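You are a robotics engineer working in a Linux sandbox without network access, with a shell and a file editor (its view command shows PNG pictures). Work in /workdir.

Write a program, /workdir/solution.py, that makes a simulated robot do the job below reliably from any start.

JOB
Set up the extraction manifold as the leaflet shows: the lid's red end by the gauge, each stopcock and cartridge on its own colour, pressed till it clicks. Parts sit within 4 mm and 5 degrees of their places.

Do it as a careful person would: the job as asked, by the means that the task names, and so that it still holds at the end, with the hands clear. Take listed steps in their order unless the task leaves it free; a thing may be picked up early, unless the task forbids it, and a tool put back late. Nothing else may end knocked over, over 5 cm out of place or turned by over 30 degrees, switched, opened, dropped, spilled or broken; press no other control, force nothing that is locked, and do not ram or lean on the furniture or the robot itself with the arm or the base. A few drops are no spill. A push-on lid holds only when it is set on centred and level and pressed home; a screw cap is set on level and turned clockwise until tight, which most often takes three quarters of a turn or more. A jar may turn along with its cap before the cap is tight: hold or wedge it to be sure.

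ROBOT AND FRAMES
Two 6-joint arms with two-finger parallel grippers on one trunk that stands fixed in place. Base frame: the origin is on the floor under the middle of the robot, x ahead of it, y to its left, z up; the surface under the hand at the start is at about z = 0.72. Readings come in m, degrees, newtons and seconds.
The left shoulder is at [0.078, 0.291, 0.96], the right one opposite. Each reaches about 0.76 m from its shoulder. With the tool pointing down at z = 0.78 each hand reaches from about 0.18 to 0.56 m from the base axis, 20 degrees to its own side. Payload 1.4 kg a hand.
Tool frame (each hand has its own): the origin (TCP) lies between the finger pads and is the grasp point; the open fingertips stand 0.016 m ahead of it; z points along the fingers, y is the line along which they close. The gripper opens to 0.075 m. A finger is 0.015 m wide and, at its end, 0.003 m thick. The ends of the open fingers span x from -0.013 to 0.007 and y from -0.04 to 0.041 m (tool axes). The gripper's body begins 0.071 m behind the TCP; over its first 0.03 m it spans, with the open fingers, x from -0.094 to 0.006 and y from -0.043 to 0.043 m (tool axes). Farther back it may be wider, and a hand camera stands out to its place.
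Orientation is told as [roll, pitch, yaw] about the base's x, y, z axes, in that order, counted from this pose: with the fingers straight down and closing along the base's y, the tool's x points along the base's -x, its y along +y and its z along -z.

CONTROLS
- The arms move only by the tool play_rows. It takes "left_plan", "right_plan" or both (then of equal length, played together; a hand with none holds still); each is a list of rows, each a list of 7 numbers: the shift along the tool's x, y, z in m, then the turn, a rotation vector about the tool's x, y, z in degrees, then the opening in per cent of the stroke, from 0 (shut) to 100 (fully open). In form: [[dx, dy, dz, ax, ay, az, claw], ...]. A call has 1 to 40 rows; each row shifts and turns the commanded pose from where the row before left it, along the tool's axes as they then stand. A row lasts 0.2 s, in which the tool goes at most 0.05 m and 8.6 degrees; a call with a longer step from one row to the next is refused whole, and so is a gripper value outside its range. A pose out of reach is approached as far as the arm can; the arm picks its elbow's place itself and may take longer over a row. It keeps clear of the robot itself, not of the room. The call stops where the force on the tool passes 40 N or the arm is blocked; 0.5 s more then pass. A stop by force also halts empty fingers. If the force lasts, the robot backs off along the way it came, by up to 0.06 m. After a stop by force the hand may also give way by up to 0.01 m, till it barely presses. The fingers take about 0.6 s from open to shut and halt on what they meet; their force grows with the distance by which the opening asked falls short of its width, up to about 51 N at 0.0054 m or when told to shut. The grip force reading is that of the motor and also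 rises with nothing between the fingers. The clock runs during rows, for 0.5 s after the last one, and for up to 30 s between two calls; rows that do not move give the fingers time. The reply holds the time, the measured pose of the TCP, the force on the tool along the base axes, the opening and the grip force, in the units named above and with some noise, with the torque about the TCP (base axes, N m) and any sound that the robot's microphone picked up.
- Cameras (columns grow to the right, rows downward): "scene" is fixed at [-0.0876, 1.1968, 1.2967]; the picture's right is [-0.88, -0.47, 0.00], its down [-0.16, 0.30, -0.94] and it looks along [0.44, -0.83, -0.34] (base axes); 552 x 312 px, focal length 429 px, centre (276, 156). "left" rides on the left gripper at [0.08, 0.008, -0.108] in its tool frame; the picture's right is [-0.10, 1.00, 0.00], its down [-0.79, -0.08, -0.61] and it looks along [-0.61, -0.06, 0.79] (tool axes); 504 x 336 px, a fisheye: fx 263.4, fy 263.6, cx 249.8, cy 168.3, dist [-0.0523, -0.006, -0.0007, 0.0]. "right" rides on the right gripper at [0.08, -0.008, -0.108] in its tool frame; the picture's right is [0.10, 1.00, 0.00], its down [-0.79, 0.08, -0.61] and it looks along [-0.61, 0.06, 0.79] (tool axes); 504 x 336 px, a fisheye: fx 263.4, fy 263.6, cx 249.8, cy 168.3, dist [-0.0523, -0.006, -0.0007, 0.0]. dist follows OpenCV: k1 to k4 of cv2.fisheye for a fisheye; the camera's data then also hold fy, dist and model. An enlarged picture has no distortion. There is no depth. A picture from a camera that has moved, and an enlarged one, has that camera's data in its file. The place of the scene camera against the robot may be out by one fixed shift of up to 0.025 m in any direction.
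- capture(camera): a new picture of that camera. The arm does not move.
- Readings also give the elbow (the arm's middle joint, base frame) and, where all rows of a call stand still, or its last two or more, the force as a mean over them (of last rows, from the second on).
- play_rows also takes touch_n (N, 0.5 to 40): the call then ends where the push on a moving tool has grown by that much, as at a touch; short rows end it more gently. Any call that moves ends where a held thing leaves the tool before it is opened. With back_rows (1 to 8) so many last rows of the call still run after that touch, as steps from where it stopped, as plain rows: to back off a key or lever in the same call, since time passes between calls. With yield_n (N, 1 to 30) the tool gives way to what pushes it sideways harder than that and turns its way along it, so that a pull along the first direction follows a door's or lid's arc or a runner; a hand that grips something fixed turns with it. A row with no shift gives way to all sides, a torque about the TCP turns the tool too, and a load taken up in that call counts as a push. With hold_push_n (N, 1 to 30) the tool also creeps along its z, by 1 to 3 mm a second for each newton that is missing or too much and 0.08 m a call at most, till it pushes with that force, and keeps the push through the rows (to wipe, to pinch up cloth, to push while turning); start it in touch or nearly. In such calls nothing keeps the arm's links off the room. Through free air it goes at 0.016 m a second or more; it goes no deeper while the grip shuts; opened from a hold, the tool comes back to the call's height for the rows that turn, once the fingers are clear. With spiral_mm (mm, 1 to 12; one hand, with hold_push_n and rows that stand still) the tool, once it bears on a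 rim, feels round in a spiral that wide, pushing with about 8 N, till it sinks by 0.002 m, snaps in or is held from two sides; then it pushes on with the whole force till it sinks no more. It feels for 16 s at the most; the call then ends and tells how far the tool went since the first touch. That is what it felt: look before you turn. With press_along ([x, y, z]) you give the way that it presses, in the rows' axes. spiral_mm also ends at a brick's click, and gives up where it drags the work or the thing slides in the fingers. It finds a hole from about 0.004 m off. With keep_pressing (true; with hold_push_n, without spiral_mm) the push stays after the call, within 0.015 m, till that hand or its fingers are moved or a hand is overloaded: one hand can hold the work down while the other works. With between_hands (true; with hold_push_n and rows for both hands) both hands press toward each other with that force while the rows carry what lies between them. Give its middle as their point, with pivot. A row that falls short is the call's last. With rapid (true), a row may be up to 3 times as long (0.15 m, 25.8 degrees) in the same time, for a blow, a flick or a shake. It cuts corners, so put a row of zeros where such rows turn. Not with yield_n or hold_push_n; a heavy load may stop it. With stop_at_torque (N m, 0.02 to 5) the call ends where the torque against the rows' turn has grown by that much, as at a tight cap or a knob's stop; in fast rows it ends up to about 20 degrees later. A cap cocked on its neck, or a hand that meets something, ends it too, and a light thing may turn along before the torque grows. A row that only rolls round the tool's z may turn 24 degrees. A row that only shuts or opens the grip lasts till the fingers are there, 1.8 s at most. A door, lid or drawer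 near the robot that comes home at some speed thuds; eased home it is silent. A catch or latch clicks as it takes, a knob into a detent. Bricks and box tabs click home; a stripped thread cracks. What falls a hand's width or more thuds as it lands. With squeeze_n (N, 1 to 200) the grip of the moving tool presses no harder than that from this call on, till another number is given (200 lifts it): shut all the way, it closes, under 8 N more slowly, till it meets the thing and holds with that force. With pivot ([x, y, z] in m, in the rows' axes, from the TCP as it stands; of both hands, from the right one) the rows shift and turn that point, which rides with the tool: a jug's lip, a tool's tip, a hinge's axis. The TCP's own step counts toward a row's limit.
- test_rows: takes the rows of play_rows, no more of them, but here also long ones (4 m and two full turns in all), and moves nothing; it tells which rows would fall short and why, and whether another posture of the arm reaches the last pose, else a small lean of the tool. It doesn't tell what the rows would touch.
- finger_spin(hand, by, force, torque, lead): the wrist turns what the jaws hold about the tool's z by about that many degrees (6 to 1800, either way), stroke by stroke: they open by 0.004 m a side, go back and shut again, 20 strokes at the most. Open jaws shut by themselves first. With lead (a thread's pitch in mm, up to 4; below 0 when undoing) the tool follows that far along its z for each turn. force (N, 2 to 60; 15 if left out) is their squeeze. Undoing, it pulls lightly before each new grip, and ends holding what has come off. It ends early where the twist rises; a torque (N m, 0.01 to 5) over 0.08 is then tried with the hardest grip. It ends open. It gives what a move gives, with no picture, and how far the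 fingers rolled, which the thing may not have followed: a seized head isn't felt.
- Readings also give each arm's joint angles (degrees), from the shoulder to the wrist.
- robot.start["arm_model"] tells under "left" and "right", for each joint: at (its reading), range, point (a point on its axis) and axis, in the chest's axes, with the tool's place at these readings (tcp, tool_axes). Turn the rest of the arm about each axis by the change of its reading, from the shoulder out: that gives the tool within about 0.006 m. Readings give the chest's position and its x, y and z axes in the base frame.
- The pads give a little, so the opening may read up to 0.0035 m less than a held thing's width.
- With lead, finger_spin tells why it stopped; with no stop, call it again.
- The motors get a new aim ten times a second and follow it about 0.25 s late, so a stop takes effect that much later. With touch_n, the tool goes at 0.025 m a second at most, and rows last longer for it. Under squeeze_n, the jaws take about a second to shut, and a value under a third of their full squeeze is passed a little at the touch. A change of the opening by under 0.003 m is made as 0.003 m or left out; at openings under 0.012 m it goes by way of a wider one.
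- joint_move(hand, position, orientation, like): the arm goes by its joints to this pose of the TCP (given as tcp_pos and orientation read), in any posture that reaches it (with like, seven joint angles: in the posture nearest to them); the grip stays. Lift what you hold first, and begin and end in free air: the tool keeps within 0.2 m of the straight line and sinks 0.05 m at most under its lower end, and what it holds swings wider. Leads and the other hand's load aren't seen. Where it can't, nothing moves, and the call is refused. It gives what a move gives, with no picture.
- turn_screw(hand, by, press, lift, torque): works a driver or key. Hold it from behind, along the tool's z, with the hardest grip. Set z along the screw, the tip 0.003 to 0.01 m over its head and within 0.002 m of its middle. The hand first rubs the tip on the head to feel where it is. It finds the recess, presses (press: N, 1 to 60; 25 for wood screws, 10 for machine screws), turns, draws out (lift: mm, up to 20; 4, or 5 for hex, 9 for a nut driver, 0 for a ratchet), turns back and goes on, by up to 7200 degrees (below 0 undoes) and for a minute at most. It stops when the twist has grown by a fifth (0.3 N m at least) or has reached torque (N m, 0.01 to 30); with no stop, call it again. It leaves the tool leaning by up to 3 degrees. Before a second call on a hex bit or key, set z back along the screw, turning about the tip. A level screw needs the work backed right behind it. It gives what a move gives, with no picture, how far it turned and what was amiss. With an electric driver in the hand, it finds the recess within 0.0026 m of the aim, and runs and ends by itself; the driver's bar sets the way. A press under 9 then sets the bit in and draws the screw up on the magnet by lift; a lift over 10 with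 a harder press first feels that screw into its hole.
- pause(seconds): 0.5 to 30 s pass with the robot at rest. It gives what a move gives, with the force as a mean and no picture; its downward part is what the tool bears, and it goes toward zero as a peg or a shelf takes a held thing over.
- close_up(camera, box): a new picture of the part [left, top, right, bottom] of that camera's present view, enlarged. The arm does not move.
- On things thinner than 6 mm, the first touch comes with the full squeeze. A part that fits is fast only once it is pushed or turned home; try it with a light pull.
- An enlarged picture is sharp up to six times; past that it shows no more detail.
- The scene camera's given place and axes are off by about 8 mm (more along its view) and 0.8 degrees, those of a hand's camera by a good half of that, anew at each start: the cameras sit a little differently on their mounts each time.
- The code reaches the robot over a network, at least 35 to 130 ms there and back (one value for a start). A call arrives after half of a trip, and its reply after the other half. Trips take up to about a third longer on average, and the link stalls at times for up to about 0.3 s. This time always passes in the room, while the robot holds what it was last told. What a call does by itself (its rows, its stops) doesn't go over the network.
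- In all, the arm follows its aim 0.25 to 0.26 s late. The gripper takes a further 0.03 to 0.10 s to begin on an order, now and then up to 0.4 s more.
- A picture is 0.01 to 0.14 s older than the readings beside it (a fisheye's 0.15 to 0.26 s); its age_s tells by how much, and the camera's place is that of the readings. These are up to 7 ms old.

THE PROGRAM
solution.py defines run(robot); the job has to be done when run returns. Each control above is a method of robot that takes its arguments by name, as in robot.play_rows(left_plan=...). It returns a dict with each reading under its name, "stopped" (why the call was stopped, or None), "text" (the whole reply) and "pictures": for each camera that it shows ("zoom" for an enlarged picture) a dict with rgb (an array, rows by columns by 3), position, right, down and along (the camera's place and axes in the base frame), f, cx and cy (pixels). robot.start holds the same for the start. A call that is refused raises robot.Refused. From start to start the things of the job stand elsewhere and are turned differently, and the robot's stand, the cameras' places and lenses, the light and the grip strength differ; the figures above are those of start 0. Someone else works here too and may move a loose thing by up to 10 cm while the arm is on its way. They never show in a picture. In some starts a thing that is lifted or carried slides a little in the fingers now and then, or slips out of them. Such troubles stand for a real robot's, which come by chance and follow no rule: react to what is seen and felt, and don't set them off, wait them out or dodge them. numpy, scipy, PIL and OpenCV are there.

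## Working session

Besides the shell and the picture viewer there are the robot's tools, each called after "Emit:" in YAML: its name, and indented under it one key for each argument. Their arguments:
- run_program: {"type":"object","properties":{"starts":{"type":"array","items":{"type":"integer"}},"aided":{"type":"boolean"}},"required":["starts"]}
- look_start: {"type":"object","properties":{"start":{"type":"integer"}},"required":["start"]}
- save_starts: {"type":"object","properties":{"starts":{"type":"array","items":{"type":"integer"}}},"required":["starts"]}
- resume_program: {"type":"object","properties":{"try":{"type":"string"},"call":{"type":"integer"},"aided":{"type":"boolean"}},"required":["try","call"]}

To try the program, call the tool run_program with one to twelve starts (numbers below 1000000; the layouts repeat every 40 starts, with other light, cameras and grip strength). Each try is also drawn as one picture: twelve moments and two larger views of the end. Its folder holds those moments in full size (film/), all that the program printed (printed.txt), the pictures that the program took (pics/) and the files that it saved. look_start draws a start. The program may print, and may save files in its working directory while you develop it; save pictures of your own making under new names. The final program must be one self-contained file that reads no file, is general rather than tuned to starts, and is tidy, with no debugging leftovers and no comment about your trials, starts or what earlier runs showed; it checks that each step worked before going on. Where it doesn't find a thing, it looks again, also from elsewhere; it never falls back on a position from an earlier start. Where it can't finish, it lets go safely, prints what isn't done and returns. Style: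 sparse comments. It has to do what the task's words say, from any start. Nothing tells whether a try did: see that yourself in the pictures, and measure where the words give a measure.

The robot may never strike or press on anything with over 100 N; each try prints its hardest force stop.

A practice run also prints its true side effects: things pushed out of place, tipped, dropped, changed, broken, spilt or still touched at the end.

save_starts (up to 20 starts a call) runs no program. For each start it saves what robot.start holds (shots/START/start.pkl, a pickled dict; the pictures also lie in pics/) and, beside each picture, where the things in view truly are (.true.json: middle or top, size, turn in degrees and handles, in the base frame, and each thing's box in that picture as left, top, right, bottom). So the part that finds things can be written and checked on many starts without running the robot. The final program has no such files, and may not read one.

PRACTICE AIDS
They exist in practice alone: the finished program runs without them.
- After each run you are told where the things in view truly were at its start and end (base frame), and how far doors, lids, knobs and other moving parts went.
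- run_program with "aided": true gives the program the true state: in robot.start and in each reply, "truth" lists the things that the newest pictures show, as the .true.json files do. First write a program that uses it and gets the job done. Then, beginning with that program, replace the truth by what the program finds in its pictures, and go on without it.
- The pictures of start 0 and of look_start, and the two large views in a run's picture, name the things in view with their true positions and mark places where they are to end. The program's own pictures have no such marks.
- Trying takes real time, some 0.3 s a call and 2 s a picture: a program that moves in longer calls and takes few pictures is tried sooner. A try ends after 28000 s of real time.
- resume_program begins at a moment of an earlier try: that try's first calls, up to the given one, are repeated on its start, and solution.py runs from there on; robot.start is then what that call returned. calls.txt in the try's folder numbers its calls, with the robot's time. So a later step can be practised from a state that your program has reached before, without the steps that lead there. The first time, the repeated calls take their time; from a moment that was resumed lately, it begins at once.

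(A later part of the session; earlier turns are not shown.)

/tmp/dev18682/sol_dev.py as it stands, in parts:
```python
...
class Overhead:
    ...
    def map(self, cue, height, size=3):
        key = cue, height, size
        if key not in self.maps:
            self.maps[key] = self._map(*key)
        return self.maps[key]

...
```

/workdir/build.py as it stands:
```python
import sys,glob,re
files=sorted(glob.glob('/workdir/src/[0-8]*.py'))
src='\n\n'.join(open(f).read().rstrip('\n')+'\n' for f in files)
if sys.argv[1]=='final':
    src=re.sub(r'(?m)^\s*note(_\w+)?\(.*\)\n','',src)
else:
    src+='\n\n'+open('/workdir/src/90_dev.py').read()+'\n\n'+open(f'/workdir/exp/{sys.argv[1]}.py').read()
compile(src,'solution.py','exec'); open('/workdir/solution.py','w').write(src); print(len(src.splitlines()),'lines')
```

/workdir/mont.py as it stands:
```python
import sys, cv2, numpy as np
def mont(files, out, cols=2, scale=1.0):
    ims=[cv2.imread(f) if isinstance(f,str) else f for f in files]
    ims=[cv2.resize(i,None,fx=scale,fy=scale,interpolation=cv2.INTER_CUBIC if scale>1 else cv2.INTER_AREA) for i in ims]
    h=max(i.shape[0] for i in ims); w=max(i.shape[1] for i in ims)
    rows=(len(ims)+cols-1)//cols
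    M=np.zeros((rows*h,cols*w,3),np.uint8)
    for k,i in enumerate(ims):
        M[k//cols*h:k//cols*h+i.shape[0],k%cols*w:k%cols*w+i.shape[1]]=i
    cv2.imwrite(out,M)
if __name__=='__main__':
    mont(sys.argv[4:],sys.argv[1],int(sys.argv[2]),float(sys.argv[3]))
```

Emit:
run_program:
  starts: [142,349,199,348]

```text
start 142: the program ran to its end; ended at 143 s after 77 calls; force stops 0; side effects: none; picture: runs/038_start142/film.png
truly, at the start (base frame, m): vacuum tank middle [0.479, 0.302, 0.779], turned 1.0 degrees; vial carrier middle [0.52, 0.624, 0.753], turned 84.0 degrees; collection vial middle [0.387, 0.727, 0.773], turned -110.0 degrees; collection vial middle [0.373, 0.689, 0.773], turned -110.0 degrees; collection vial middle [0.36, 0.651, 0.773], turned -110.0 degrees; collection vial middle [0.346, 0.614, 0.773], turned -110.0 degrees; collection vial middle [0.333, 0.576, 0.773], turned -110.0 degrees; collection vial middle [0.319, 0.539, 0.773], turned -110.0 degrees; manifold lid middle [0.634, 0.031, 0.736], turned -100.0 degrees; red stopcock middle [0.304, 0.046, 0.726], turned -68.0 degrees; orange stopcock middle [0.312, 0.264, 0.728], turned 9.0 degrees; yellow stopcock middle [0.329, -0.069, 0.728], turned 81.0 degrees; green stopcock middle [0.292, 0.108, 0.728], turned -139.0 degrees; blue stopcock middle [0.365, 0.135, 0.749], turned -90.0 degrees; purple stopcock middle [0.314, -0.02, 0.726], turned -170.0 degrees; red cartridge middle [0.5, 0.099, 0.729], turned 89.0 degrees
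truly, at the end (base frame, m): vacuum tank middle [0.479, 0.302, 0.779], turned 1.0 degrees; vial carrier middle [0.491, 0.313, 0.762], turned 1.0 degrees; collection vial middle [0.387, 0.727, 0.773], turned -110.0 degrees; collection vial middle [0.373, 0.689, 0.773], turned -110.0 degrees; collection vial middle [0.36, 0.651, 0.773], turned -110.0 degrees; collection vial middle [0.346, 0.614, 0.773], turned -110.0 degrees; collection vial middle [0.333, 0.576, 0.773], turned -110.0 degrees; collection vial middle [0.319, 0.539, 0.773], turned -110.0 degrees; manifold lid middle [0.634, 0.031, 0.736], turned -100.0 degrees; red stopcock middle [0.304, 0.046, 0.726], turned -68.0 degrees; orange stopcock middle [0.312, 0.264, 0.728], turned 9.0 degrees; yellow stopcock middle [0.329, -0.069, 0.728], turned 81.0 degrees; green stopcock middle [0.292, 0.108, 0.728], turned -139.0 degrees; blue stopcock middle [0.365, 0.135, 0.749], turned -90.0 degrees; purple stopcock middle [0.314, -0.02, 0.726], turned -170.0 degrees; red cartridge middle [0.5, 0.099, 0.729], turned 89.0 degrees
76.6 [('stopcock rack', [0.351, 0.08, 0.729], False), ('red stopcock', [0.286, 0.053, 0.726], False), ('green cartridge', [0.46, -0.082, 0.729], False), ('blue stopcock', [0.351, 0.139, 0.75], False), ('red cartridge', [0.482, 0.1, 0.73], False)]
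Carrier step done (short test).

start 349: the program ran to its end; ended at 120 s after 66 calls; force stops 0; side effects: none; picture: runs/038_start349/film.png
truly, at the start (base frame, m): vacuum tank middle [0.45, 0.155, 0.779], turned -180.0 degrees; vial carrier middle [0.512, 0.397, 0.753], turned 95.0 degrees; collection vial middle [0.411, 0.503, 0.773], turned -87.0 degrees; collection vial middle [0.413, 0.463, 0.773], turned -87.0 degrees; collection vial middle [0.415, 0.423, 0.773], turned -87.0 degrees; collection vial middle [0.417, 0.383, 0.773], turned -87.0 degrees; collection vial middle [0.419, 0.344, 0.773], turned -87.0 degrees; collection vial middle [0.421, 0.304, 0.773], turned -87.0 degrees; manifold lid middle [0.738, -0.08, 0.736], turned 90.0 degrees; red stopcock middle [0.285, -0.239, 0.726], turned 171.0 degrees; orange stopcock middle [0.468, 0.032, 0.728], turned 86.0 degrees; yellow stopcock middle [0.354, -0.32, 0.728], turned -23.0 degrees; green stopcock middle [0.309, -0.142, 0.728], turned -28.0 degrees; blue stopcock middle [0.307, -0.026, 0.728], turned 54.0 degrees; purple stopcock middle [0.317, -0.251, 0.726], turned -118.0 degrees; red cartridge middle [0.415, -0.117, 0.729], turned -96.0 degrees
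truly, at the end (base frame, m): vacuum tank middle [0.45, 0.155, 0.779], turned -180.0 degrees; vial carrier middle [0.441, 0.144, 0.762], turned 0.0 degrees; collection vial middle [0.411, 0.503, 0.773], turned -87.0 degrees; collection vial middle [0.413, 0.463, 0.773], turned -87.0 degrees; collection vial middle [0.415, 0.423, 0.773], turned -87.0 degrees; collection vial middle [0.417, 0.383, 0.773], turned -87.0 degrees; collection vial middle [0.419, 0.344, 0.773], turned -87.0 degrees; collection vial middle [0.421, 0.304, 0.773], turned -87.0 degrees; manifold lid middle [0.738, -0.08, 0.736], turned 90.0 degrees; red stopcock middle [0.285, -0.239, 0.726], turned 171.0 degrees; orange stopcock middle [0.468, 0.032, 0.728], turned 86.0 degrees; yellow stopcock middle [0.354, -0.32, 0.728], turned -23.0 degrees; green stopcock middle [0.309, -0.142, 0.728], turned -28.0 degrees; blue stopcock middle [0.307, -0.026, 0.728], turned 54.0 degrees; purple stopcock middle [0.317, -0.251, 0.726], turned -118.0 degrees; red cartridge middle [0.415, -0.117, 0.729], turned -96.0 degrees
42.1 [('stopcock rack', [0.368, -0.172, 0.729], False), ('red stopcock', [0.289, -0.237, 0.726], False), ('red cartridge', [0.415, -0.114, 0.729], False), ('green cartridge', [0.474, -0.355, 0.729], False), ('blue stopcock', [0.307, -0.023, 0.726], False)]
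Carrier step done (short test).

start 199: the program ran to its end; ended at 151 s after 75 calls; force stops 0; side effects: none; picture: runs/038_start199/film.png
truly, at the start (base frame, m): vacuum tank middle [0.604, 0.054, 0.779], turned -91.0 degrees; vial carrier middle [0.629, 0.378, 0.753], turned 99.0 degrees; collection vial middle [0.525, 0.43, 0.773], turned -113.0 degrees; collection vial middle [0.51, 0.393, 0.773], turned -113.0 degrees; collection vial middle [0.494, 0.357, 0.773], turned -113.0 degrees; collection vial middle [0.479, 0.32, 0.773], turned -113.0 degrees; collection vial middle [0.464, 0.283, 0.773], turned -113.0 degrees; collection vial middle [0.448, 0.246, 0.773], turned -113.0 degrees; manifold lid middle [0.641, -0.332, 0.736], turned -80.0 degrees; red stopcock middle [0.339, -0.232, 0.726], turned -16.0 degrees; orange stopcock middle [0.51, -0.015, 0.728], turned 4.0 degrees; yellow stopcock middle [0.429, -0.416, 0.728], turned 155.0 degrees; green stopcock middle [0.376, -0.245, 0.728], turned 58.0 degrees; blue stopcock middle [0.414, -0.05, 0.726], turned 145.0 degrees; purple stopcock middle [0.33, -0.263, 0.726], turned -17.0 degrees; red cartridge middle [0.483, -0.184, 0.728], turned 6.0 degrees
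truly, at the end (base frame, m): vacuum tank middle [0.604, 0.054, 0.779], turned -91.0 degrees; vial carrier middle [0.615, 0.043, 0.762], turned 89.0 degrees; collection vial middle [0.525, 0.43, 0.773], turned -113.0 degrees; collection vial middle [0.51, 0.393, 0.773], turned -113.0 degrees; collection vial middle [0.494, 0.357, 0.773], turned -113.0 degrees; collection vial middle [0.479, 0.32, 0.773], turned -113.0 degrees; collection vial middle [0.464, 0.283, 0.773], turned -113.0 degrees; collection vial middle [0.448, 0.246, 0.773], turned -113.0 degrees; manifold lid middle [0.641, -0.332, 0.736], turned -80.0 degrees; red stopcock middle [0.339, -0.232, 0.726], turned -16.0 degrees; orange stopcock middle [0.51, -0.015, 0.728], turned 4.0 degrees; yellow stopcock middle [0.429, -0.416, 0.728], turned 155.0 degrees; green stopcock middle [0.376, -0.245, 0.728], turned 58.0 degrees; blue stopcock middle [0.414, -0.05, 0.726], turned 145.0 degrees; purple stopcock middle [0.33, -0.263, 0.726], turned -17.0 degrees; red cartridge middle [0.483, -0.184, 0.728], turned 6.0 degrees
74.0 [('stopcock rack', [0.415, -0.227, 0.729], False), ('red cartridge', [0.481, -0.187, 0.729], False), ('green cartridge', [0.485, -0.374, 0.729], False), ('blue stopcock', [0.412, -0.054, 0.726], False), ('red stopcock', [0.334, -0.235, 0.726], False)]
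Carrier step done (short test).

start 348: the program ran to its end; ended at 138 s after 79 calls; force stops 0; side effects: none; picture: runs/038_start348/film.png
truly, at the start (base frame, m): vacuum tank middle [0.551, 0.129, 0.779], turned -5.0 degrees; vial carrier middle [0.628, 0.408, 0.753], turned 68.0 degrees; collection vial middle [0.504, 0.483, 0.773], turned -93.0 degrees; collection vial middle [0.501, 0.443, 0.773], turned -93.0 degrees; collection vial middle [0.499, 0.403, 0.773], turned -93.0 degrees; collection vial middle [0.497, 0.363, 0.773], turned -93.0 degrees; collection vial middle [0.494, 0.324, 0.773], turned -93.0 degrees; collection vial middle [0.492, 0.284, 0.773], turned -93.0 degrees; manifold lid middle [0.755, -0.158, 0.736], turned 92.0 degrees; red stopcock middle [0.506, -0.25, 0.728], turned 21.0 degrees; orange stopcock middle [0.369, 0.034, 0.726], turned -97.0 degrees; yellow stopcock middle [0.35, -0.248, 0.728], turned -140.0 degrees; green stopcock middle [0.354, -0.168, 0.728], turned 89.0 degrees; blue stopcock middle [0.465, -0.119, 0.728], turned 81.0 degrees; purple stopcock middle [0.415, -0.235, 0.749], turned -90.0 degrees; red cartridge middle [0.561, -0.021, 0.763], turned -105.0 degrees
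truly, at the end (base frame, m): vacuum tank middle [0.551, 0.129, 0.779], turned -5.0 degrees; vial carrier middle [0.561, 0.141, 0.762], turned -5.0 degrees; collection vial middle [0.504, 0.483, 0.773], turned -93.0 degrees; collection vial middle [0.501, 0.443, 0.773], turned -93.0 degrees; collection vial middle [0.499, 0.403, 0.773], turned -93.0 degrees; collection vial middle [0.497, 0.363, 0.773], turned -93.0 degrees; collection vial middle [0.494, 0.324, 0.773], turned -93.0 degrees; collection vial middle [0.492, 0.284, 0.773], turned -93.0 degrees; manifold lid middle [0.755, -0.158, 0.736], turned 92.0 degrees; red stopcock middle [0.506, -0.25, 0.728], turned 21.0 degrees; orange stopcock middle [0.369, 0.034, 0.726], turned -97.0 degrees; yellow stopcock middle [0.35, -0.248, 0.728], turned -140.0 degrees; green stopcock middle [0.354, -0.168, 0.728], turned 89.0 degrees; blue stopcock middle [0.465, -0.119, 0.728], turned 81.0 degrees; purple stopcock middle [0.415, -0.235, 0.749], turned -90.0 degrees; red cartridge middle [0.561, -0.021, 0.763], turned -105.0 degrees
71.6 [('stopcock rack', [0.415, -0.172, 0.729], False), ('red stopcock', [0.505, -0.247, 0.726], False), ('red cartridge', [0.559, -0.02, 0.764], False), ('blue stopcock', [0.462, -0.115, 0.726], False), ('green cartridge', [0.563, -0.158, 0.729], False)]
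Carrier step done (short test).
```

```bash
cd /workdir && python3 build.py final && cmp solution.py cand.py && cp solution.py final_039.py && rm -rf src_039 && cp -r src src_039 && grep -n "^STEPS\|^PATIENCE" solution.py
```

```text
3036 lines
2837:STEPS = ("carrier", "vial", "lid", "stopcock", "cartridge")
2840:PATIENCE = 4000
```

Emit:
run_program:
  starts: [73,74,75,77,78,92,93,94,95,96,97,116]

```text
start 73: the program ran to its end; ended at 1730 s after 1063 calls; force stops 0; side effects: none; picture: runs/039_start73/film.png
truly, at the start (base frame, m): vacuum tank middle [0.555, 0.061, 0.779], turned 77.0 degrees; vial carrier middle [0.562, 0.348, 0.753], turned 80.0 degrees; collection vial middle [0.363, 0.405, 0.773], turned -85.0 degrees; collection vial middle [0.366, 0.365, 0.773], turned -85.0 degrees; collection vial middle [0.37, 0.326, 0.773], turned -85.0 degrees; collection vial middle [0.373, 0.286, 0.773], turned -85.0 degrees; collection vial middle [0.377, 0.246, 0.773], turned -85.0 degrees; collection vial middle [0.38, 0.206, 0.773], turned -85.0 degrees; manifold lid middle [0.67, -0.279, 0.736], turned -79.0 degrees; red stopcock middle [0.325, -0.314, 0.726], turned 4.0 degrees; orange stopcock middle [0.31, -0.086, 0.728], turned 19.0 degrees; yellow stopcock middle [0.268, -0.38, 0.728], turned -152.0 degrees; green stopcock middle [0.31, -0.221, 0.728], turned 62.0 degrees; blue stopcock middle [0.52, -0.178, 0.728], turned 4.0 degrees; purple stopcock middle [0.274, -0.297, 0.726], turned -76.0 degrees; red cartridge middle [0.463, -0.185, 0.763], turned -90.0 degrees
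truly, at the end (base frame, m): vacuum tank middle [0.555, 0.061, 0.779], turned 77.0 degrees; vial carrier middle [0.545, 0.074, 0.762], turned 77.0 degrees; collection vial middle [0.534, 0.023, 0.78], turned -138.0 degrees; collection vial middle [0.565, 0.159, 0.78], turned -103.0 degrees; collection vial middle [0.556, 0.125, 0.78], turned -110.0 degrees; collection vial middle [0.549, 0.091, 0.78], turned -111.0 degrees; collection vial middle [0.541, 0.057, 0.78], turned -104.0 degrees; collection vial middle [0.525, -0.012, 0.78], turned -103.0 degrees; manifold lid middle [0.546, 0.072, 0.846], turned 77.0 degrees; red stopcock middle [0.528, -0.011, 0.874], turned 149.0 degrees; orange stopcock middle [0.537, 0.02, 0.874], turned 75.0 degrees; yellow stopcock middle [0.545, 0.054, 0.874], turned 76.0 degrees; green stopcock middle [0.553, 0.088, 0.874], turned 77.0 degrees; blue stopcock middle [0.557, 0.126, 0.874], turned -157.0 degrees; purple stopcock middle [0.569, 0.157, 0.874], turned 79.0 degrees; red cartridge middle [0.526, -0.013, 0.922], turned -59.0 degrees
The manifold is set up.

start 74: the program ran to its end; ended at 1764 s after 1098 calls; force stops 0; side effects: none; picture: runs/039_start74/film.png
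truly, at the start (base frame, m): vacuum tank middle [0.376, 0.251, 0.779], turned -93.0 degrees; vial carrier middle [0.61, 0.303, 0.753], turned -89.0 degrees; collection vial middle [0.478, 0.515, 0.773], turned -90.0 degrees; collection vial middle [0.478, 0.475, 0.773], turned -90.0 degrees; collection vial middle [0.478, 0.435, 0.773], turned -90.0 degrees; collection vial middle [0.478, 0.395, 0.773], turned -90.0 degrees; collection vial middle [0.478, 0.355, 0.773], turned -90.0 degrees; collection vial middle [0.478, 0.315, 0.773], turned -90.0 degrees; manifold lid middle [0.699, -0.181, 0.736], turned 44.0 degrees; red stopcock middle [0.384, -0.119, 0.726], turned -29.0 degrees; orange stopcock middle [0.523, 0.055, 0.728], turned -148.0 degrees; yellow stopcock middle [0.364, -0.331, 0.728], turned 15.0 degrees; green stopcock middle [0.344, -0.139, 0.728], turned -3.0 degrees; blue stopcock middle [0.479, 0.055, 0.728], turned 180.0 degrees; purple stopcock middle [0.466, -0.154, 0.726], turned -30.0 degrees; red cartridge middle [0.513, -0.085, 0.763], turned -90.0 degrees
truly, at the end (base frame, m): vacuum tank middle [0.376, 0.251, 0.779], turned -93.0 degrees; vial carrier middle [0.385, 0.239, 0.762], turned -93.0 degrees; collection vial middle [0.381, 0.151, 0.78], turned -146.0 degrees; collection vial middle [0.391, 0.326, 0.78], turned -108.0 degrees; collection vial middle [0.389, 0.291, 0.78], turned -116.0 degrees; collection vial middle [0.387, 0.256, 0.78], turned -109.0 degrees; collection vial middle [0.384, 0.222, 0.78], turned -108.0 degrees; collection vial middle [0.382, 0.187, 0.78], turned -108.0 degrees; manifold lid middle [0.386, 0.24, 0.846], turned -93.0 degrees; red stopcock middle [0.388, 0.328, 0.874], turned -92.0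 degrees; orange stopcock middle [0.386, 0.293, 0.874], turned -93.0 degrees; yellow stopcock middle [0.384, 0.258, 0.874], turned -94.0 degrees; green stopcock middle [0.383, 0.223, 0.874], turned -93.0 degrees; blue stopcock middle [0.381, 0.188, 0.874], turned -93.0 degrees; purple stopcock middle [0.379, 0.153, 0.874], turned -93.0 degrees; red cartridge middle [0.391, 0.327, 0.922], turned -98.0 degrees
The manifold is set up.

start 75: the program ran to its end; ended at 1742 s after 1069 calls; force stops 0; side effects: none; picture: runs/039_start75/film.png
truly, at the start (base frame, m): vacuum tank middle [0.536, 0.09, 0.779], turned 96.0 degrees; vial carrier middle [0.491, 0.389, 0.753], turned 72.0 degrees; collection vial middle [0.357, 0.403, 0.773], turned -96.0 degrees; collection vial middle [0.353, 0.364, 0.773], turned -96.0 degrees; collection vial middle [0.349, 0.324, 0.773], turned -96.0 degrees; collection vial middle [0.345, 0.284, 0.773], turned -96.0 degrees; collection vial middle [0.341, 0.244, 0.773], turned -96.0 degrees; collection vial middle [0.337, 0.205, 0.773], turned -96.0 degrees; manifold lid middle [0.604, -0.294, 0.736], turned -87.0 degrees; red stopcock middle [0.242, -0.268, 0.726], turned -86.0 degrees; orange stopcock middle [0.298, -0.023, 0.728], turned -52.0 degrees; yellow stopcock middle [0.259, -0.335, 0.728], turned -30.0 degrees; green stopcock middle [0.265, -0.168, 0.728], turned -29.0 degrees; blue stopcock middle [0.315, -0.165, 0.749], turned -90.0 degrees; purple stopcock middle [0.282, -0.242, 0.726], turned -19.0 degrees; red cartridge middle [0.445, -0.163, 0.728], turned -179.0 degrees
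truly, at the end (base frame, m): vacuum tank middle [0.536, 0.09, 0.779], turned 96.0 degrees; vial carrier middle [0.522, 0.1, 0.762], turned -84.0 degrees; collection vial middle [0.526, 0.049, 0.78], turned -137.0 degrees; collection vial middle [0.531, 0.014, 0.78], turned -144.0 degrees; collection vial middle [0.523, 0.084, 0.78], turned -122.0 degrees; collection vial middle [0.512, 0.188, 0.78], turned -107.0 degrees; collection vial middle [0.52, 0.119, 0.78], turned -99.0 degrees; collection vial middle [0.516, 0.152, 0.78], turned -92.0 degrees; manifold lid middle [0.523, 0.098, 0.846], turned 96.0 degrees; red stopcock middle [0.535, 0.011, 0.874], turned 96.0 degrees; orange stopcock middle [0.531, 0.046, 0.874], turned 96.0 degrees; yellow stopcock middle [0.528, 0.081, 0.874], turned 97.0 degrees; green stopcock middle [0.524, 0.116, 0.874], turned 96.0 degrees; blue stopcock middle [0.521, 0.151, 0.874], turned 94.0 degrees; purple stopcock middle [0.517, 0.185, 0.874], turned 96.0 degrees; red cartridge middle [0.532, 0.011, 0.922], turned 117.0 degrees
The manifold is set up.

start 77: the program ran to its end; ended at 1799 s after 1110 calls; force stops 0; side effects: none; picture: runs/039_start77/film.png
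truly, at the start (base frame, m): vacuum tank middle [0.549, 0.214, 0.779], turned 25.0 degrees; vial carrier middle [0.646, 0.499, 0.753], turned -84.0 degrees; collection vial middle [0.471, 0.564, 0.773], turned -95.0 degrees; collection vial middle [0.468, 0.524, 0.773], turned -95.0 degrees; collection vial middle [0.464, 0.484, 0.773], turned -95.0 degrees; collection vial middle [0.461, 0.445, 0.773], turned -95.0 degrees; collection vial middle [0.458, 0.405, 0.773], turned -95.0 degrees; collection vial middle [0.455, 0.365, 0.773], turned -95.0 degrees; manifold lid middle [0.678, -0.094, 0.736], turned -73.0 degrees; red stopcock middle [0.357, -0.133, 0.726], turned -104.0 degrees; orange stopcock middle [0.356, 0.065, 0.726], turned 109.0 degrees; yellow stopcock middle [0.378, -0.23, 0.728], turned 108.0 degrees; green stopcock middle [0.352, -0.057, 0.728], turned 33.0 degrees; blue stopcock middle [0.357, 0.002, 0.728], turned -45.0 degrees; purple stopcock middle [0.416, -0.177, 0.749], turned -57.0 degrees; red cartridge middle [0.513, -0.035, 0.763], turned -90.0 degrees
truly, at the end (base frame, m): vacuum tank middle [0.549, 0.214, 0.779], turned 25.0 degrees; vial carrier middle [0.552, 0.228, 0.762], turned -155.0 degrees; collection vial middle [0.631, 0.264, 0.78], turned -125.0 degrees; collection vial middle [0.567, 0.235, 0.78], turned -118.0 degrees; collection vial middle [0.599, 0.249, 0.78], turned -133.0 degrees; collection vial middle [0.504, 0.204, 0.78], turned -125.0 degrees; collection vial middle [0.536, 0.22, 0.78], turned -124.0 degrees; collection vial middle [0.473, 0.19, 0.78], turned -162.0 degrees; manifold lid middle [0.554, 0.229, 0.846], turned 26.0 degrees; red stopcock middle [0.476, 0.189, 0.874], turned 25.0 degrees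; orange stopcock middle [0.508, 0.204, 0.874], turned 25.0 degrees; yellow stopcock middle [0.539, 0.219, 0.874], turned 26.0 degrees; green stopcock middle [0.571, 0.234, 0.874], turned 26.0 degrees; blue stopcock middle [0.602, 0.249, 0.874], turned 25.0 degrees; purple stopcock middle [0.634, 0.264, 0.874], turned 26.0 degrees; red cartridge middle [0.475, 0.191, 0.922], turned -55.0 degrees
The manifold is set up.

start 78: the program ran to its end; ended at 1715 s after 1110 calls; force stops 0; side effects: none; picture: runs/039_start78/film.png
truly, at the start (base frame, m): vacuum tank middle [0.527, 0.168, 0.779], turned 14.0 degrees; vial carrier middle [0.627, 0.428, 0.753], turned -86.0 degrees; collection vial middle [0.529, 0.531, 0.773], turned -101.0 degrees; collection vial middle [0.522, 0.492, 0.773], turned -101.0 degrees; collection vial middle [0.514, 0.453, 0.773], turned -101.0 degrees; collection vial middle [0.507, 0.413, 0.773], turned -101.0 degrees; collection vial middle [0.5, 0.374, 0.773], turned -101.0 degrees; collection vial middle [0.492, 0.335, 0.773], turned -101.0 degrees; manifold lid middle [0.693, -0.125, 0.736], turned -106.0 degrees; red stopcock middle [0.467, -0.113, 0.726], turned -43.0 degrees; orange stopcock middle [0.376, -0.038, 0.726], turned -12.0 degrees; yellow stopcock middle [0.369, -0.315, 0.728], turned -126.0 degrees; green stopcock middle [0.351, -0.123, 0.728], turned 72.0 degrees; blue stopcock middle [0.46, -0.068, 0.728], turned 144.0 degrees; purple stopcock middle [0.362, -0.195, 0.726], turned 13.0 degrees; red cartridge middle [0.526, -0.059, 0.763], turned -83.0 degrees
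truly, at the end (base frame, m): vacuum tank middle [0.527, 0.168, 0.779], turned 14.0 degrees; vial carrier middle [0.532, 0.18, 0.762], turned -165.0 degrees; collection vial middle [0.582, 0.193, 0.78], turned -135.0 degrees; collection vial middle [0.618, 0.202, 0.78], turned -151.0 degrees; collection vial middle [0.447, 0.157, 0.78], turned -120.0 degrees; collection vial middle [0.548, 0.185, 0.78], turned -128.0 degrees; collection vial middle [0.515, 0.175, 0.78], turned -173.0 degrees; collection vial middle [0.482, 0.166, 0.78], turned -135.0 degrees; manifold lid middle [0.533, 0.18, 0.846], turned 14.0 degrees; red stopcock middle [0.449, 0.156, 0.874], turned 14.0 degrees; orange stopcock middle [0.483, 0.164, 0.874], turned 8.0 degrees; yellow stopcock middle [0.517, 0.173, 0.874], turned 13.0 degrees; green stopcock middle [0.551, 0.181, 0.874], turned 13.0 degrees; blue stopcock middle [0.585, 0.19, 0.874], turned 15.0 degrees; purple stopcock middle [0.619, 0.198, 0.874], turned 13.0 degrees; red cartridge middle [0.449, 0.158, 0.922], turned -44.0 degrees
The manifold is set up.

start 92: the program ran to its end; ended at 1375 s after 912 calls; force stops 1, the hardest at 40 N; side effects: none; picture: runs/039_start92/film.png
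truly, at the start (base frame, m): vacuum tank middle [0.493, 0.111, 0.779], turned -91.0 degrees; vial carrier middle [0.485, 0.432, 0.753], turned 128.0 degrees; collection vial middle [0.342, 0.399, 0.773], turned -97.0 degrees; collection vial middle [0.337, 0.36, 0.773], turned -97.0 degrees; collection vial middle [0.331, 0.32, 0.773], turned -97.0 degrees; collection vial middle [0.326, 0.28, 0.773], turned -97.0 degrees; collection vial middle [0.321, 0.241, 0.773], turned -97.0 degrees; collection vial middle [0.316, 0.201, 0.773], turned -97.0 degrees; manifold lid middle [0.584, -0.218, 0.736], turned -119.0 degrees; red stopcock middle [0.245, -0.256, 0.728], turned 21.0 degrees; orange stopcock middle [0.278, -0.033, 0.728], turned -56.0 degrees; yellow stopcock middle [0.348, -0.316, 0.726], turned -158.0 degrees; green stopcock middle [0.307, -0.192, 0.749], turned -88.0 degrees; blue stopcock middle [0.343, -0.037, 0.726], turned 41.0 degrees; purple stopcock middle [0.311, -0.272, 0.749], turned -88.0 degrees; red cartridge middle [0.365, -0.199, 0.728], turned -173.0 degrees
truly, at the end (base frame, m): vacuum tank middle [0.493, 0.111, 0.779], turned -91.0 degrees; vial carrier middle [0.502, 0.102, 0.762], turned 89.0 degrees; collection vial middle [0.501, 0.015, 0.78], turned -151.0 degrees; collection vial middle [0.503, 0.19, 0.78], turned -106.0 degrees; collection vial middle [0.503, 0.154, 0.78], turned -120.0 degrees; collection vial middle [0.502, 0.119, 0.78], turned -122.0 degrees; collection vial middle [0.501, 0.084, 0.78], turned -103.0 degrees; collection vial middle [0.501, 0.051, 0.78], turned -98.0 degrees; manifold lid middle [0.503, 0.102, 0.846], turned -92.0 degrees; red stopcock middle [0.503, 0.189, 0.874], turned -92.0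 degrees; orange stopcock middle [0.502, 0.154, 0.874], turned -91.0 degrees; yellow stopcock middle [0.501, 0.119, 0.874], turned -91.0 degrees; green stopcock middle [0.5, 0.085, 0.874], turned -92.0 degrees; blue stopcock middle [0.499, 0.05, 0.874], turned -97.0 degrees; purple stopcock middle [0.498, 0.015, 0.874], turned -92.0 degrees; red cartridge middle [0.505, 0.189, 0.922], turned -138.0 degrees
The manifold is set up.

start 93: the program ran to its end; ended at 1911 s after 1094 calls; force stops 0; side effects: none; picture: runs/039_start93/film.png
truly, at the start (base frame, m): vacuum tank middle [0.594, 0.034, 0.779], turned -110.0 degrees; vial carrier middle [0.51, 0.358, 0.753], turned -109.0 degrees; collection vial middle [0.366, 0.353, 0.773], turned -88.0 degrees; collection vial middle [0.367, 0.313, 0.773], turned -88.0 degrees; collection vial middle [0.369, 0.273, 0.773], turned -88.0 degrees; collection vial middle [0.37, 0.233, 0.773], turned -88.0 degrees; collection vial middle [0.372, 0.193, 0.773], turned -88.0 degrees; collection vial middle [0.374, 0.153, 0.773], turned -88.0 degrees; manifold lid middle [0.665, -0.308, 0.736], turned -99.0 degrees; red stopcock middle [0.351, -0.232, 0.726], turned -109.0 degrees; orange stopcock middle [0.443, -0.017, 0.728], turned -31.0 degrees; yellow stopcock middle [0.402, -0.404, 0.728], turned -108.0 degrees; green stopcock middle [0.366, -0.13, 0.728], turned 179.0 degrees; blue stopcock middle [0.415, -0.165, 0.749], turned -90.0 degrees; purple stopcock middle [0.341, -0.366, 0.728], turned 27.0 degrees; red cartridge middle [0.513, -0.185, 0.763], turned -90.0 degrees
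truly, at the end (base frame, m): vacuum tank middle [0.594, 0.034, 0.779], turned -110.0 degrees; vial carrier middle [0.599, 0.023, 0.762], turned -110.0 degrees; collection vial middle [0.57, -0.06, 0.78], turned -125.0 degrees; collection vial middle [0.629, 0.104, 0.78], turned -118.0 degrees; collection vial middle [0.618, 0.072, 0.78], turned -111.0 degrees; collection vial middle [0.606, 0.04, 0.78], turned -96.0 degrees; collection vial middle [0.593, 0.007, 0.78], turned -102.0 degrees; collection vial middle [0.583, -0.027, 0.78], turned -110.0 degrees; manifold lid middle [0.601, 0.022, 0.846], turned -110.0 degrees; red stopcock middle [0.627, 0.106, 0.874], turned -109.0 degrees; orange stopcock middle [0.616, 0.073, 0.874], turned -109.0 degrees; yellow stopcock middle [0.604, 0.04, 0.874], turned -108.0 degrees; green stopcock middle [0.592, 0.007, 0.874], turned -108.0 degrees; blue stopcock middle [0.581, -0.026, 0.874], turned -110.0 degrees; purple stopcock middle [0.569, -0.059, 0.874], turned -111.0 degrees; red cartridge middle [0.63, 0.105, 0.922], turned 84.0 degrees
The manifold is set up.

start 94: the program ran to its end; ended at 2067 s after 1244 calls; force stops 1, the hardest at 40 N; side effects: none; picture: runs/039_start94/film.png
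truly, at the start (base frame, m): vacuum tank middle [0.592, 0.119, 0.779], turned -91.0 degrees; vial carrier middle [0.527, 0.398, 0.753], turned -96.0 degrees; collection vial middle [0.379, 0.348, 0.773], turned -76.0 degrees; collection vial middle [0.389, 0.309, 0.773], turned -76.0 degrees; collection vial middle [0.398, 0.27, 0.773], turned -76.0 degrees; collection vial middle [0.408, 0.231, 0.773], turned -76.0 degrees; collection vial middle [0.418, 0.193, 0.773], turned -76.0 degrees; collection vial middle [0.428, 0.154, 0.773], turned -76.0 degrees; manifold lid middle [0.742, -0.217, 0.736], turned -114.0 degrees; red stopcock middle [0.37, -0.22, 0.728], turned 16.0 degrees; orange stopcock middle [0.37, 0.089, 0.728], turned 154.0 degrees; yellow stopcock middle [0.444, -0.346, 0.728], turned -86.0 degrees; green stopcock middle [0.367, -0.058, 0.728], turned -157.0 degrees; blue stopcock middle [0.345, 0.017, 0.728], turned 140.0 degrees; purple stopcock middle [0.455, -0.199, 0.726], turned 12.0 degrees; red cartridge middle [0.549, -0.201, 0.763], turned -75.0 degrees
truly, at the end (base frame, m): vacuum tank middle [0.592, 0.119, 0.779], turned -91.0 degrees; vial carrier middle [0.6, 0.109, 0.762], turned -91.0 degrees; collection vial middle [0.598, 0.022, 0.78], turned -90.0 degrees; collection vial middle [0.602, 0.197, 0.78], turned -83.0 degrees; collection vial middle [0.601, 0.162, 0.78], turned -82.0 degrees; collection vial middle [0.601, 0.126, 0.78], turned -83.0 degrees; collection vial middle [0.6, 0.091, 0.78], turned -61.0 degrees; collection vial middle [0.599, 0.055, 0.78], turned -61.0 degrees; manifold lid middle [0.603, 0.109, 0.846], turned -91.0 degrees; red stopcock middle [0.603, 0.196, 0.874], turned -92.0 degrees; orange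 stopcock middle [0.602, 0.161, 0.874], turned -91.0 degrees; yellow stopcock middle [0.601, 0.126, 0.874], turned -91.0 degrees; green stopcock middle [0.6, 0.091, 0.874], turned -92.0 degrees; blue stopcock middle [0.599, 0.056, 0.874], turned -90.0 degrees; purple stopcock middle [0.598, 0.021, 0.874], turned -91.0 degrees; red cartridge middle [0.605, 0.196, 0.922], turned -98.0 degrees
The manifold is set up.

start 95: the program ran to its end; ended at 1567 s after 948 calls; force stops 0; side effects: none; picture: runs/039_start95/film.png
truly, at the start (base frame, m): vacuum tank middle [0.473, 0.19, 0.779], turned 166.0 degrees; vial carrier middle [0.583, 0.467, 0.753], turned -81.0 degrees; collection vial middle [0.426, 0.566, 0.773], turned -77.0 degrees; collection vial middle [0.435, 0.527, 0.773], turned -77.0 degrees; collection vial middle [0.444, 0.488, 0.773], turned -77.0 degrees; collection vial middle [0.453, 0.449, 0.773], turned -77.0 degrees; collection vial middle [0.462, 0.41, 0.773], turned -77.0 degrees; collection vial middle [0.472, 0.371, 0.773], turned -77.0 degrees; manifold lid middle [0.652, -0.121, 0.736], turned -97.0 degrees; red stopcock middle [0.302, -0.174, 0.728], turned 131.0 degrees; orange stopcock middle [0.325, 0.042, 0.728], turned -129.0 degrees; yellow stopcock middle [0.488, -0.255, 0.728], turned -76.0 degrees; green stopcock middle [0.365, -0.105, 0.749], turned -90.0 degrees; blue stopcock middle [0.406, 0.06, 0.728], turned 113.0 degrees; purple stopcock middle [0.313, -0.288, 0.728], turned -74.0 degrees; red cartridge middle [0.549, -0.017, 0.763], turned -118.0 degrees
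truly, at the end (base frame, m): vacuum tank middle [0.477, 0.211, 0.779], turned 163.0 degrees; vial carrier middle [0.462, 0.201, 0.762], turned 163.0 degrees; collection vial middle [0.378, 0.226, 0.78], turned -129.0 degrees; collection vial middle [0.545, 0.176, 0.78], turned -130.0 degrees; collection vial middle [0.513, 0.186, 0.78], turned -122.0 degrees; collection vial middle [0.479, 0.197, 0.78], turned -114.0 degrees; collection vial middle [0.445, 0.206, 0.78], turned -115.0 degrees; collection vial middle [0.411, 0.216, 0.78], turned -107.0 degrees; manifold lid middle [0.465, 0.202, 0.846], turned 163.0 degrees; red stopcock middle [0.549, 0.179, 0.874], turned 165.0 degrees; orange stopcock middle [0.516, 0.189, 0.874], turned 163.0 degrees; yellow stopcock middle [0.482, 0.199, 0.874], turned 164.0 degrees; green stopcock middle [0.449, 0.209, 0.874], turned 163.0 degrees; blue stopcock middle [0.415, 0.219, 0.874], turned 163.0 degrees; purple stopcock middle [0.382, 0.229, 0.874], turned 163.0 degrees; red cartridge middle [0.549, 0.177, 0.922], turned -159.0 degrees
The manifold is set up.

start 96: the program ran to its end; ended at 1664 s after 1023 calls; force stops 0; side effects: none; picture: runs/039_start96/film.png
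truly, at the start (base frame, m): vacuum tank middle [0.467, 0.281, 0.779], turned 176.0 degrees; vial carrier middle [0.587, 0.563, 0.753], turned -96.0 degrees; collection vial middle [0.45, 0.626, 0.773], turned -126.0 degrees; collection vial middle [0.427, 0.594, 0.773], turned -126.0 degrees; collection vial middle [0.403, 0.561, 0.773], turned -126.0 degrees; collection vial middle [0.38, 0.529, 0.773], turned -126.0 degrees; collection vial middle [0.357, 0.496, 0.773], turned -126.0 degrees; collection vial middle [0.333, 0.464, 0.773], turned -126.0 degrees; manifold lid middle [0.67, -0.015, 0.736], turned -81.0 degrees; red stopcock middle [0.318, -0.012, 0.728], turned 147.0 degrees; orange stopcock middle [0.413, 0.032, 0.728], turned -79.0 degrees; yellow stopcock middle [0.384, -0.178, 0.728], turned 87.0 degrees; green stopcock middle [0.407, -0.025, 0.726], turned -9.0 degrees; blue stopcock middle [0.321, 0.143, 0.726], turned 156.0 degrees; purple stopcock middle [0.29, -0.082, 0.726], turned 13.0 degrees; red cartridge middle [0.429, -0.019, 0.728], turned 6.0 degrees
truly, at the end (base frame, m): vacuum tank middle [0.467, 0.282, 0.779], turned 176.0 degrees; vial carrier middle [0.454, 0.271, 0.762], turned 177.0 degrees; collection vial middle [0.367, 0.274, 0.78], turned -168.0 degrees; collection vial middle [0.541, 0.266, 0.78], turned -168.0 degrees; collection vial middle [0.506, 0.267, 0.78], turned -171.0 degrees; collection vial middle [0.471, 0.269, 0.78], turned -168.0 degrees; collection vial middle [0.437, 0.271, 0.78], turned -169.0 degrees; collection vial middle [0.402, 0.272, 0.78], turned -176.0 degrees; manifold lid middle [0.456, 0.272, 0.846], turned 176.0 degrees; red stopcock middle [0.544, 0.269, 0.874], turned 177.0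 degrees; orange stopcock middle [0.509, 0.272, 0.874], turned 175.0 degrees; yellow stopcock middle [0.474, 0.274, 0.874], turned 176.0 degrees; green stopcock middle [0.439, 0.276, 0.874], turned 175.0 degrees; blue stopcock middle [0.404, 0.278, 0.874], turned 180.0 degrees; purple stopcock middle [0.369, 0.28, 0.874], turned 175.0 degrees; red cartridge middle [0.543, 0.267, 0.922], turned -90.0 degrees
The manifold is set up.

start 97: the program ran to its end; ended at 1985 s after 1251 calls; force stops 0; side effects: none; picture: runs/039_start97/film.png
truly, at the start (base frame, m): vacuum tank middle [0.533, 0.082, 0.779], turned -82.0 degrees; vial carrier middle [0.505, 0.376, 0.753], turned -112.0 degrees; collection vial middle [0.259, 0.389, 0.773], turned -62.0 degrees; collection vial middle [0.278, 0.353, 0.773], turned -62.0 degrees; collection vial middle [0.297, 0.318, 0.773], turned -62.0 degrees; collection vial middle [0.316, 0.283, 0.773], turned -62.0 degrees; collection vial middle [0.335, 0.248, 0.773], turned -62.0 degrees; collection vial middle [0.354, 0.212, 0.773], turned -62.0 degrees; manifold lid middle [0.586, -0.228, 0.736], turned -89.0 degrees; red stopcock middle [0.25, -0.197, 0.726], turned -87.0 degrees; orange stopcock middle [0.276, -0.016, 0.728], turned -173.0 degrees; yellow stopcock middle [0.257, -0.307, 0.728], turned -115.0 degrees; green stopcock middle [0.261, -0.137, 0.728], turned -120.0 degrees; blue stopcock middle [0.315, -0.115, 0.749], turned -90.0 degrees; purple stopcock middle [0.257, -0.25, 0.726], turned 49.0 degrees; red cartridge middle [0.448, -0.154, 0.729], turned -97.0 degrees
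truly, at the end (base frame, m): vacuum tank middle [0.533, 0.082, 0.779], turned -82.0 degrees; vial carrier middle [0.543, 0.074, 0.762], turned 98.0 degrees; collection vial middle [0.555, -0.014, 0.78], turned -128.0 degrees; collection vial middle [0.55, 0.022, 0.78], turned -134.0 degrees; collection vial middle [0.541, 0.092, 0.78], turned -127.0 degrees; collection vial middle [0.545, 0.057, 0.78], turned -67.0 degrees; collection vial middle [0.53, 0.16, 0.78], turned -52.0 degrees; collection vial middle [0.536, 0.125, 0.78], turned -61.0 degrees; manifold lid middle [0.545, 0.075, 0.846], turned -82.0 degrees; red stopcock middle [0.53, 0.161, 0.874], turned -82.0 degrees; orange stopcock middle [0.535, 0.126, 0.874], turned -82.0 degrees; yellow stopcock middle [0.539, 0.092, 0.874], turned -83.0 degrees; green stopcock middle [0.544, 0.057, 0.874], turned -92.0 degrees; blue stopcock middle [0.549, 0.022, 0.874], turned -81.0 degrees; purple stopcock middle [0.554, -0.012, 0.874], turned -83.0 degrees; red cartridge middle [0.533, 0.161, 0.922], turned 110.0 degrees
The manifold is set up.

start 116: the program ran to its end; ended at 1653 s after 1118 calls; force stops 0; side effects: none; picture: runs/039_start116/film.png
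truly, at the start (base frame, m): vacuum tank middle [0.441, 0.189, 0.779], turned 8.0 degrees; vial carrier middle [0.549, 0.48, 0.753], turned -51.0 degrees; collection vial middle [0.355, 0.534, 0.773], turned -81.0 degrees; collection vial middle [0.361, 0.495, 0.773], turned -81.0 degrees; collection vial middle [0.368, 0.455, 0.773], turned -81.0 degrees; collection vial middle [0.374, 0.416, 0.773], turned -81.0 degrees; collection vial middle [0.381, 0.376, 0.773], turned -81.0 degrees; collection vial middle [0.387, 0.337, 0.773], turned -81.0 degrees; manifold lid middle [0.701, -0.148, 0.736], turned -107.0 degrees; red stopcock middle [0.409, -0.115, 0.726], turned -7.0 degrees; orange stopcock middle [0.424, 0.033, 0.728], turned -168.0 degrees; yellow stopcock middle [0.337, -0.323, 0.728], turned -57.0 degrees; green stopcock middle [0.297, -0.042, 0.728], turned -88.0 degrees; blue stopcock middle [0.402, -0.063, 0.726], turned 147.0 degrees; purple stopcock middle [0.323, -0.203, 0.726], turned -179.0 degrees; red cartridge middle [0.463, -0.085, 0.763], turned -90.0 degrees
truly, at the end (base frame, m): vacuum tank middle [0.441, 0.189, 0.779], turned 8.0 degrees; vial carrier middle [0.448, 0.202, 0.762], turned -172.0 degrees; collection vial middle [0.361, 0.189, 0.78], turned -120.0 degrees; collection vial middle [0.534, 0.215, 0.78], turned -126.0 degrees; collection vial middle [0.5, 0.209, 0.78], turned -126.0 degrees; collection vial middle [0.465, 0.205, 0.78], turned -104.0 degrees; collection vial middle [0.43, 0.2, 0.78], turned -105.0 degrees; collection vial middle [0.395, 0.195, 0.78], turned -104.0 degrees; manifold lid middle [0.449, 0.201, 0.846], turned 8.0 degrees; red stopcock middle [0.363, 0.186, 0.874], turned 18.0 degrees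; orange stopcock middle [0.397, 0.191, 0.874], turned 8.0 degrees; yellow stopcock middle [0.432, 0.196, 0.874], turned 8.0 degrees; green stopcock middle [0.466, 0.2, 0.874], turned 6.0 degrees; blue stopcock middle [0.501, 0.205, 0.874], turned 7.0 degrees; purple stopcock middle [0.536, 0.21, 0.874], turned 9.0 degrees; red cartridge middle [0.362, 0.189, 0.922], turned -52.0 degrees
The manifold is set up.
```

```bash
cd /workdir && python3 ends.py 039; cat ends.py
```

```text
import sys,glob,cv2,numpy as np
from mont import mont
run=sys.argv[1]; ims=[]
for d in sorted(glob.glob(f'runs/{run}_start*'),key=lambda d:int(d.split('start')[1])):
    im=cv2.imread(sorted(glob.glob(d+'/film/11_*'))[0])
    hsv=cv2.cvtColor(im,cv2.COLOR_BGR2HSV)
    c=im[90:300,170:480].copy(); c=cv2.resize(c,None,fx=1.5,fy=1.5,interpolation=cv2.INTER_CUBIC)
    cv2.putText(c,d.split('start')[1],(4,20),0,.7,(0,0,255),2); ims.append(c)
mont(ims,'v/ends.png',4,1.0)
```

View /workdir/v/ends.png

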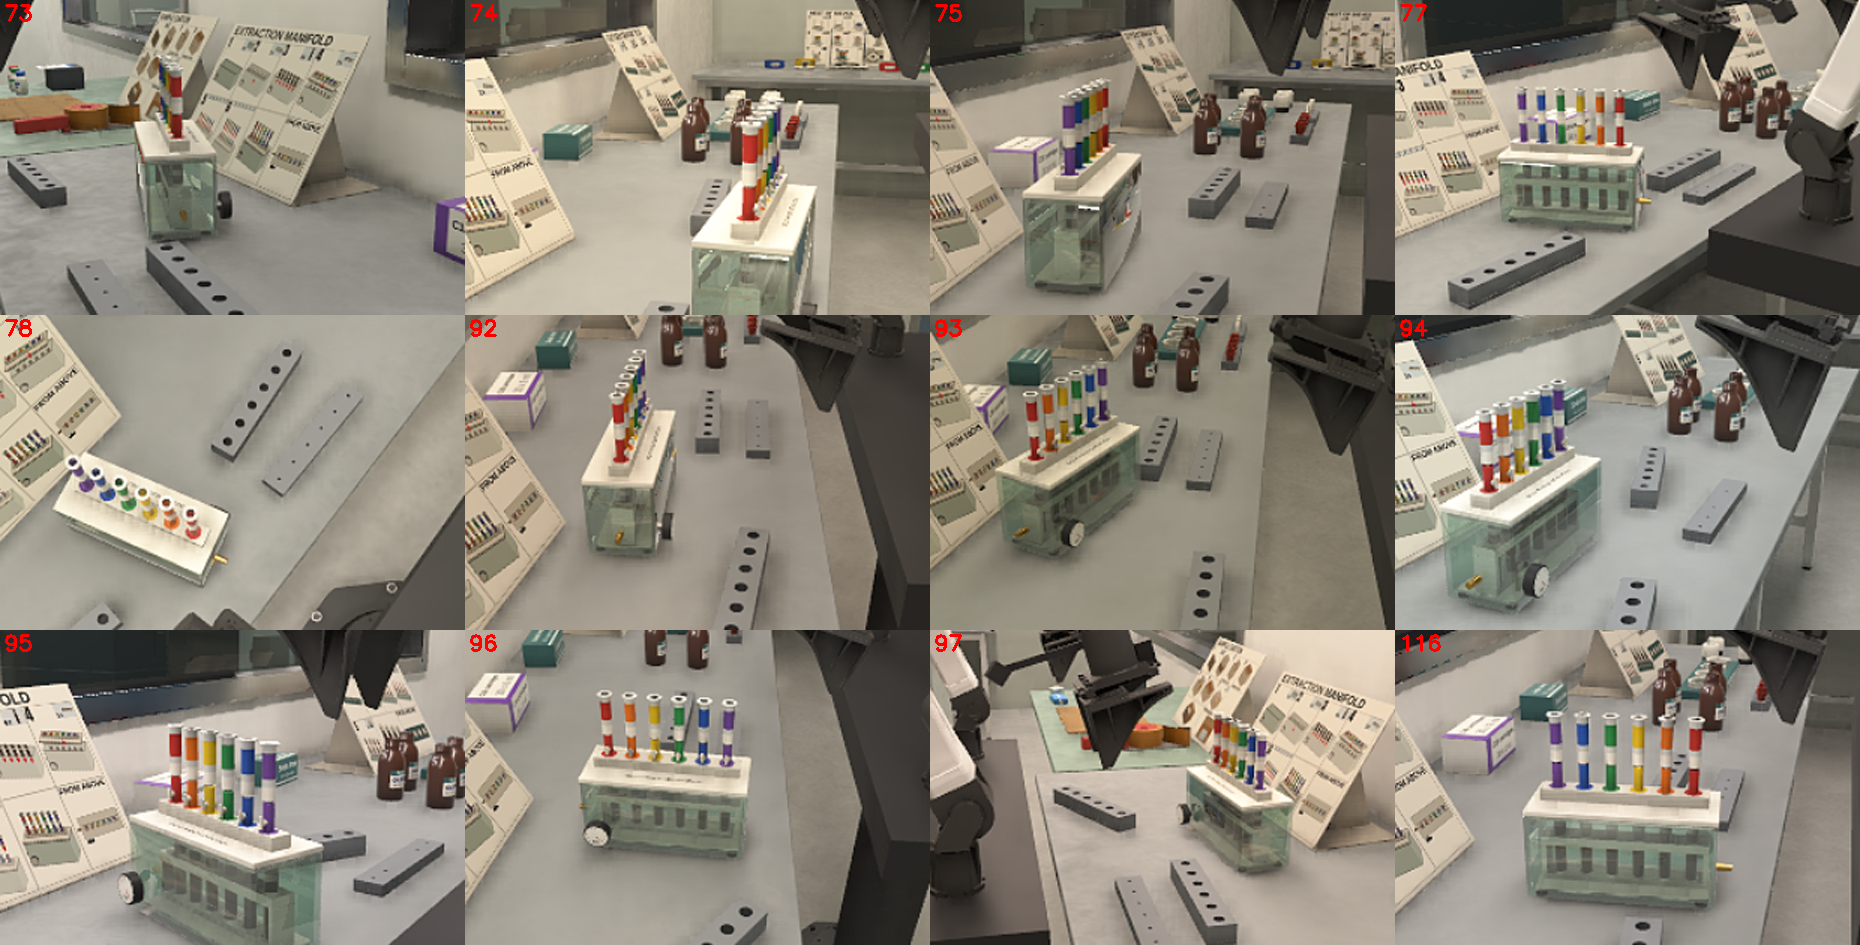

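```bash
cd /workdir && cat > pz.py <<'E'
# small montage of all zoom pictures in a time window
import sys,glob,cv2,numpy as np
d='runs/'+sys.argv[1]; t0,t1=map(float,sys.argv[2:4]); S=int(sys.argv[4]) if len(sys.argv)>4 else 110; cols=1650//S
calls=[l.split() for l in open(d+'/calls.txt')]
shots=[(int(c[0]),float(c[1])) for c in calls if c[-1] in('capture','close_up')]
P=sorted((f for f in glob.glob(d+'/pics/*.png') if not f.split('/')[-1].startswith('000')),key=lambda f:int(f.split('/')[-1].split('_')[0]))
ims=[]
for f,(n,t) in zip(P,shots):
    if 'zoom' in f and t0<=t<=t1:
        im=cv2.resize(cv2.imread(f),(S,S),interpolation=cv2.INTER_AREA); cv2.putText(im,f"{t:.0f} {f.split('/')[-1][:-9]}",(3,12),0,.42,(0,255,255),1); ims.append(im)
while len(ims)%cols: ims.append(0*ims[0])
cv2.imwrite(f'v/{sys.argv[5] if len(sys.argv)>5 else "a"}.png',np.vstack([np.hstack(ims[i:i+cols]) for i in range(0,len(ims),cols)]))
E
python3 pz.py 039_start73 480 1330 110
```

```text
(no output)
```

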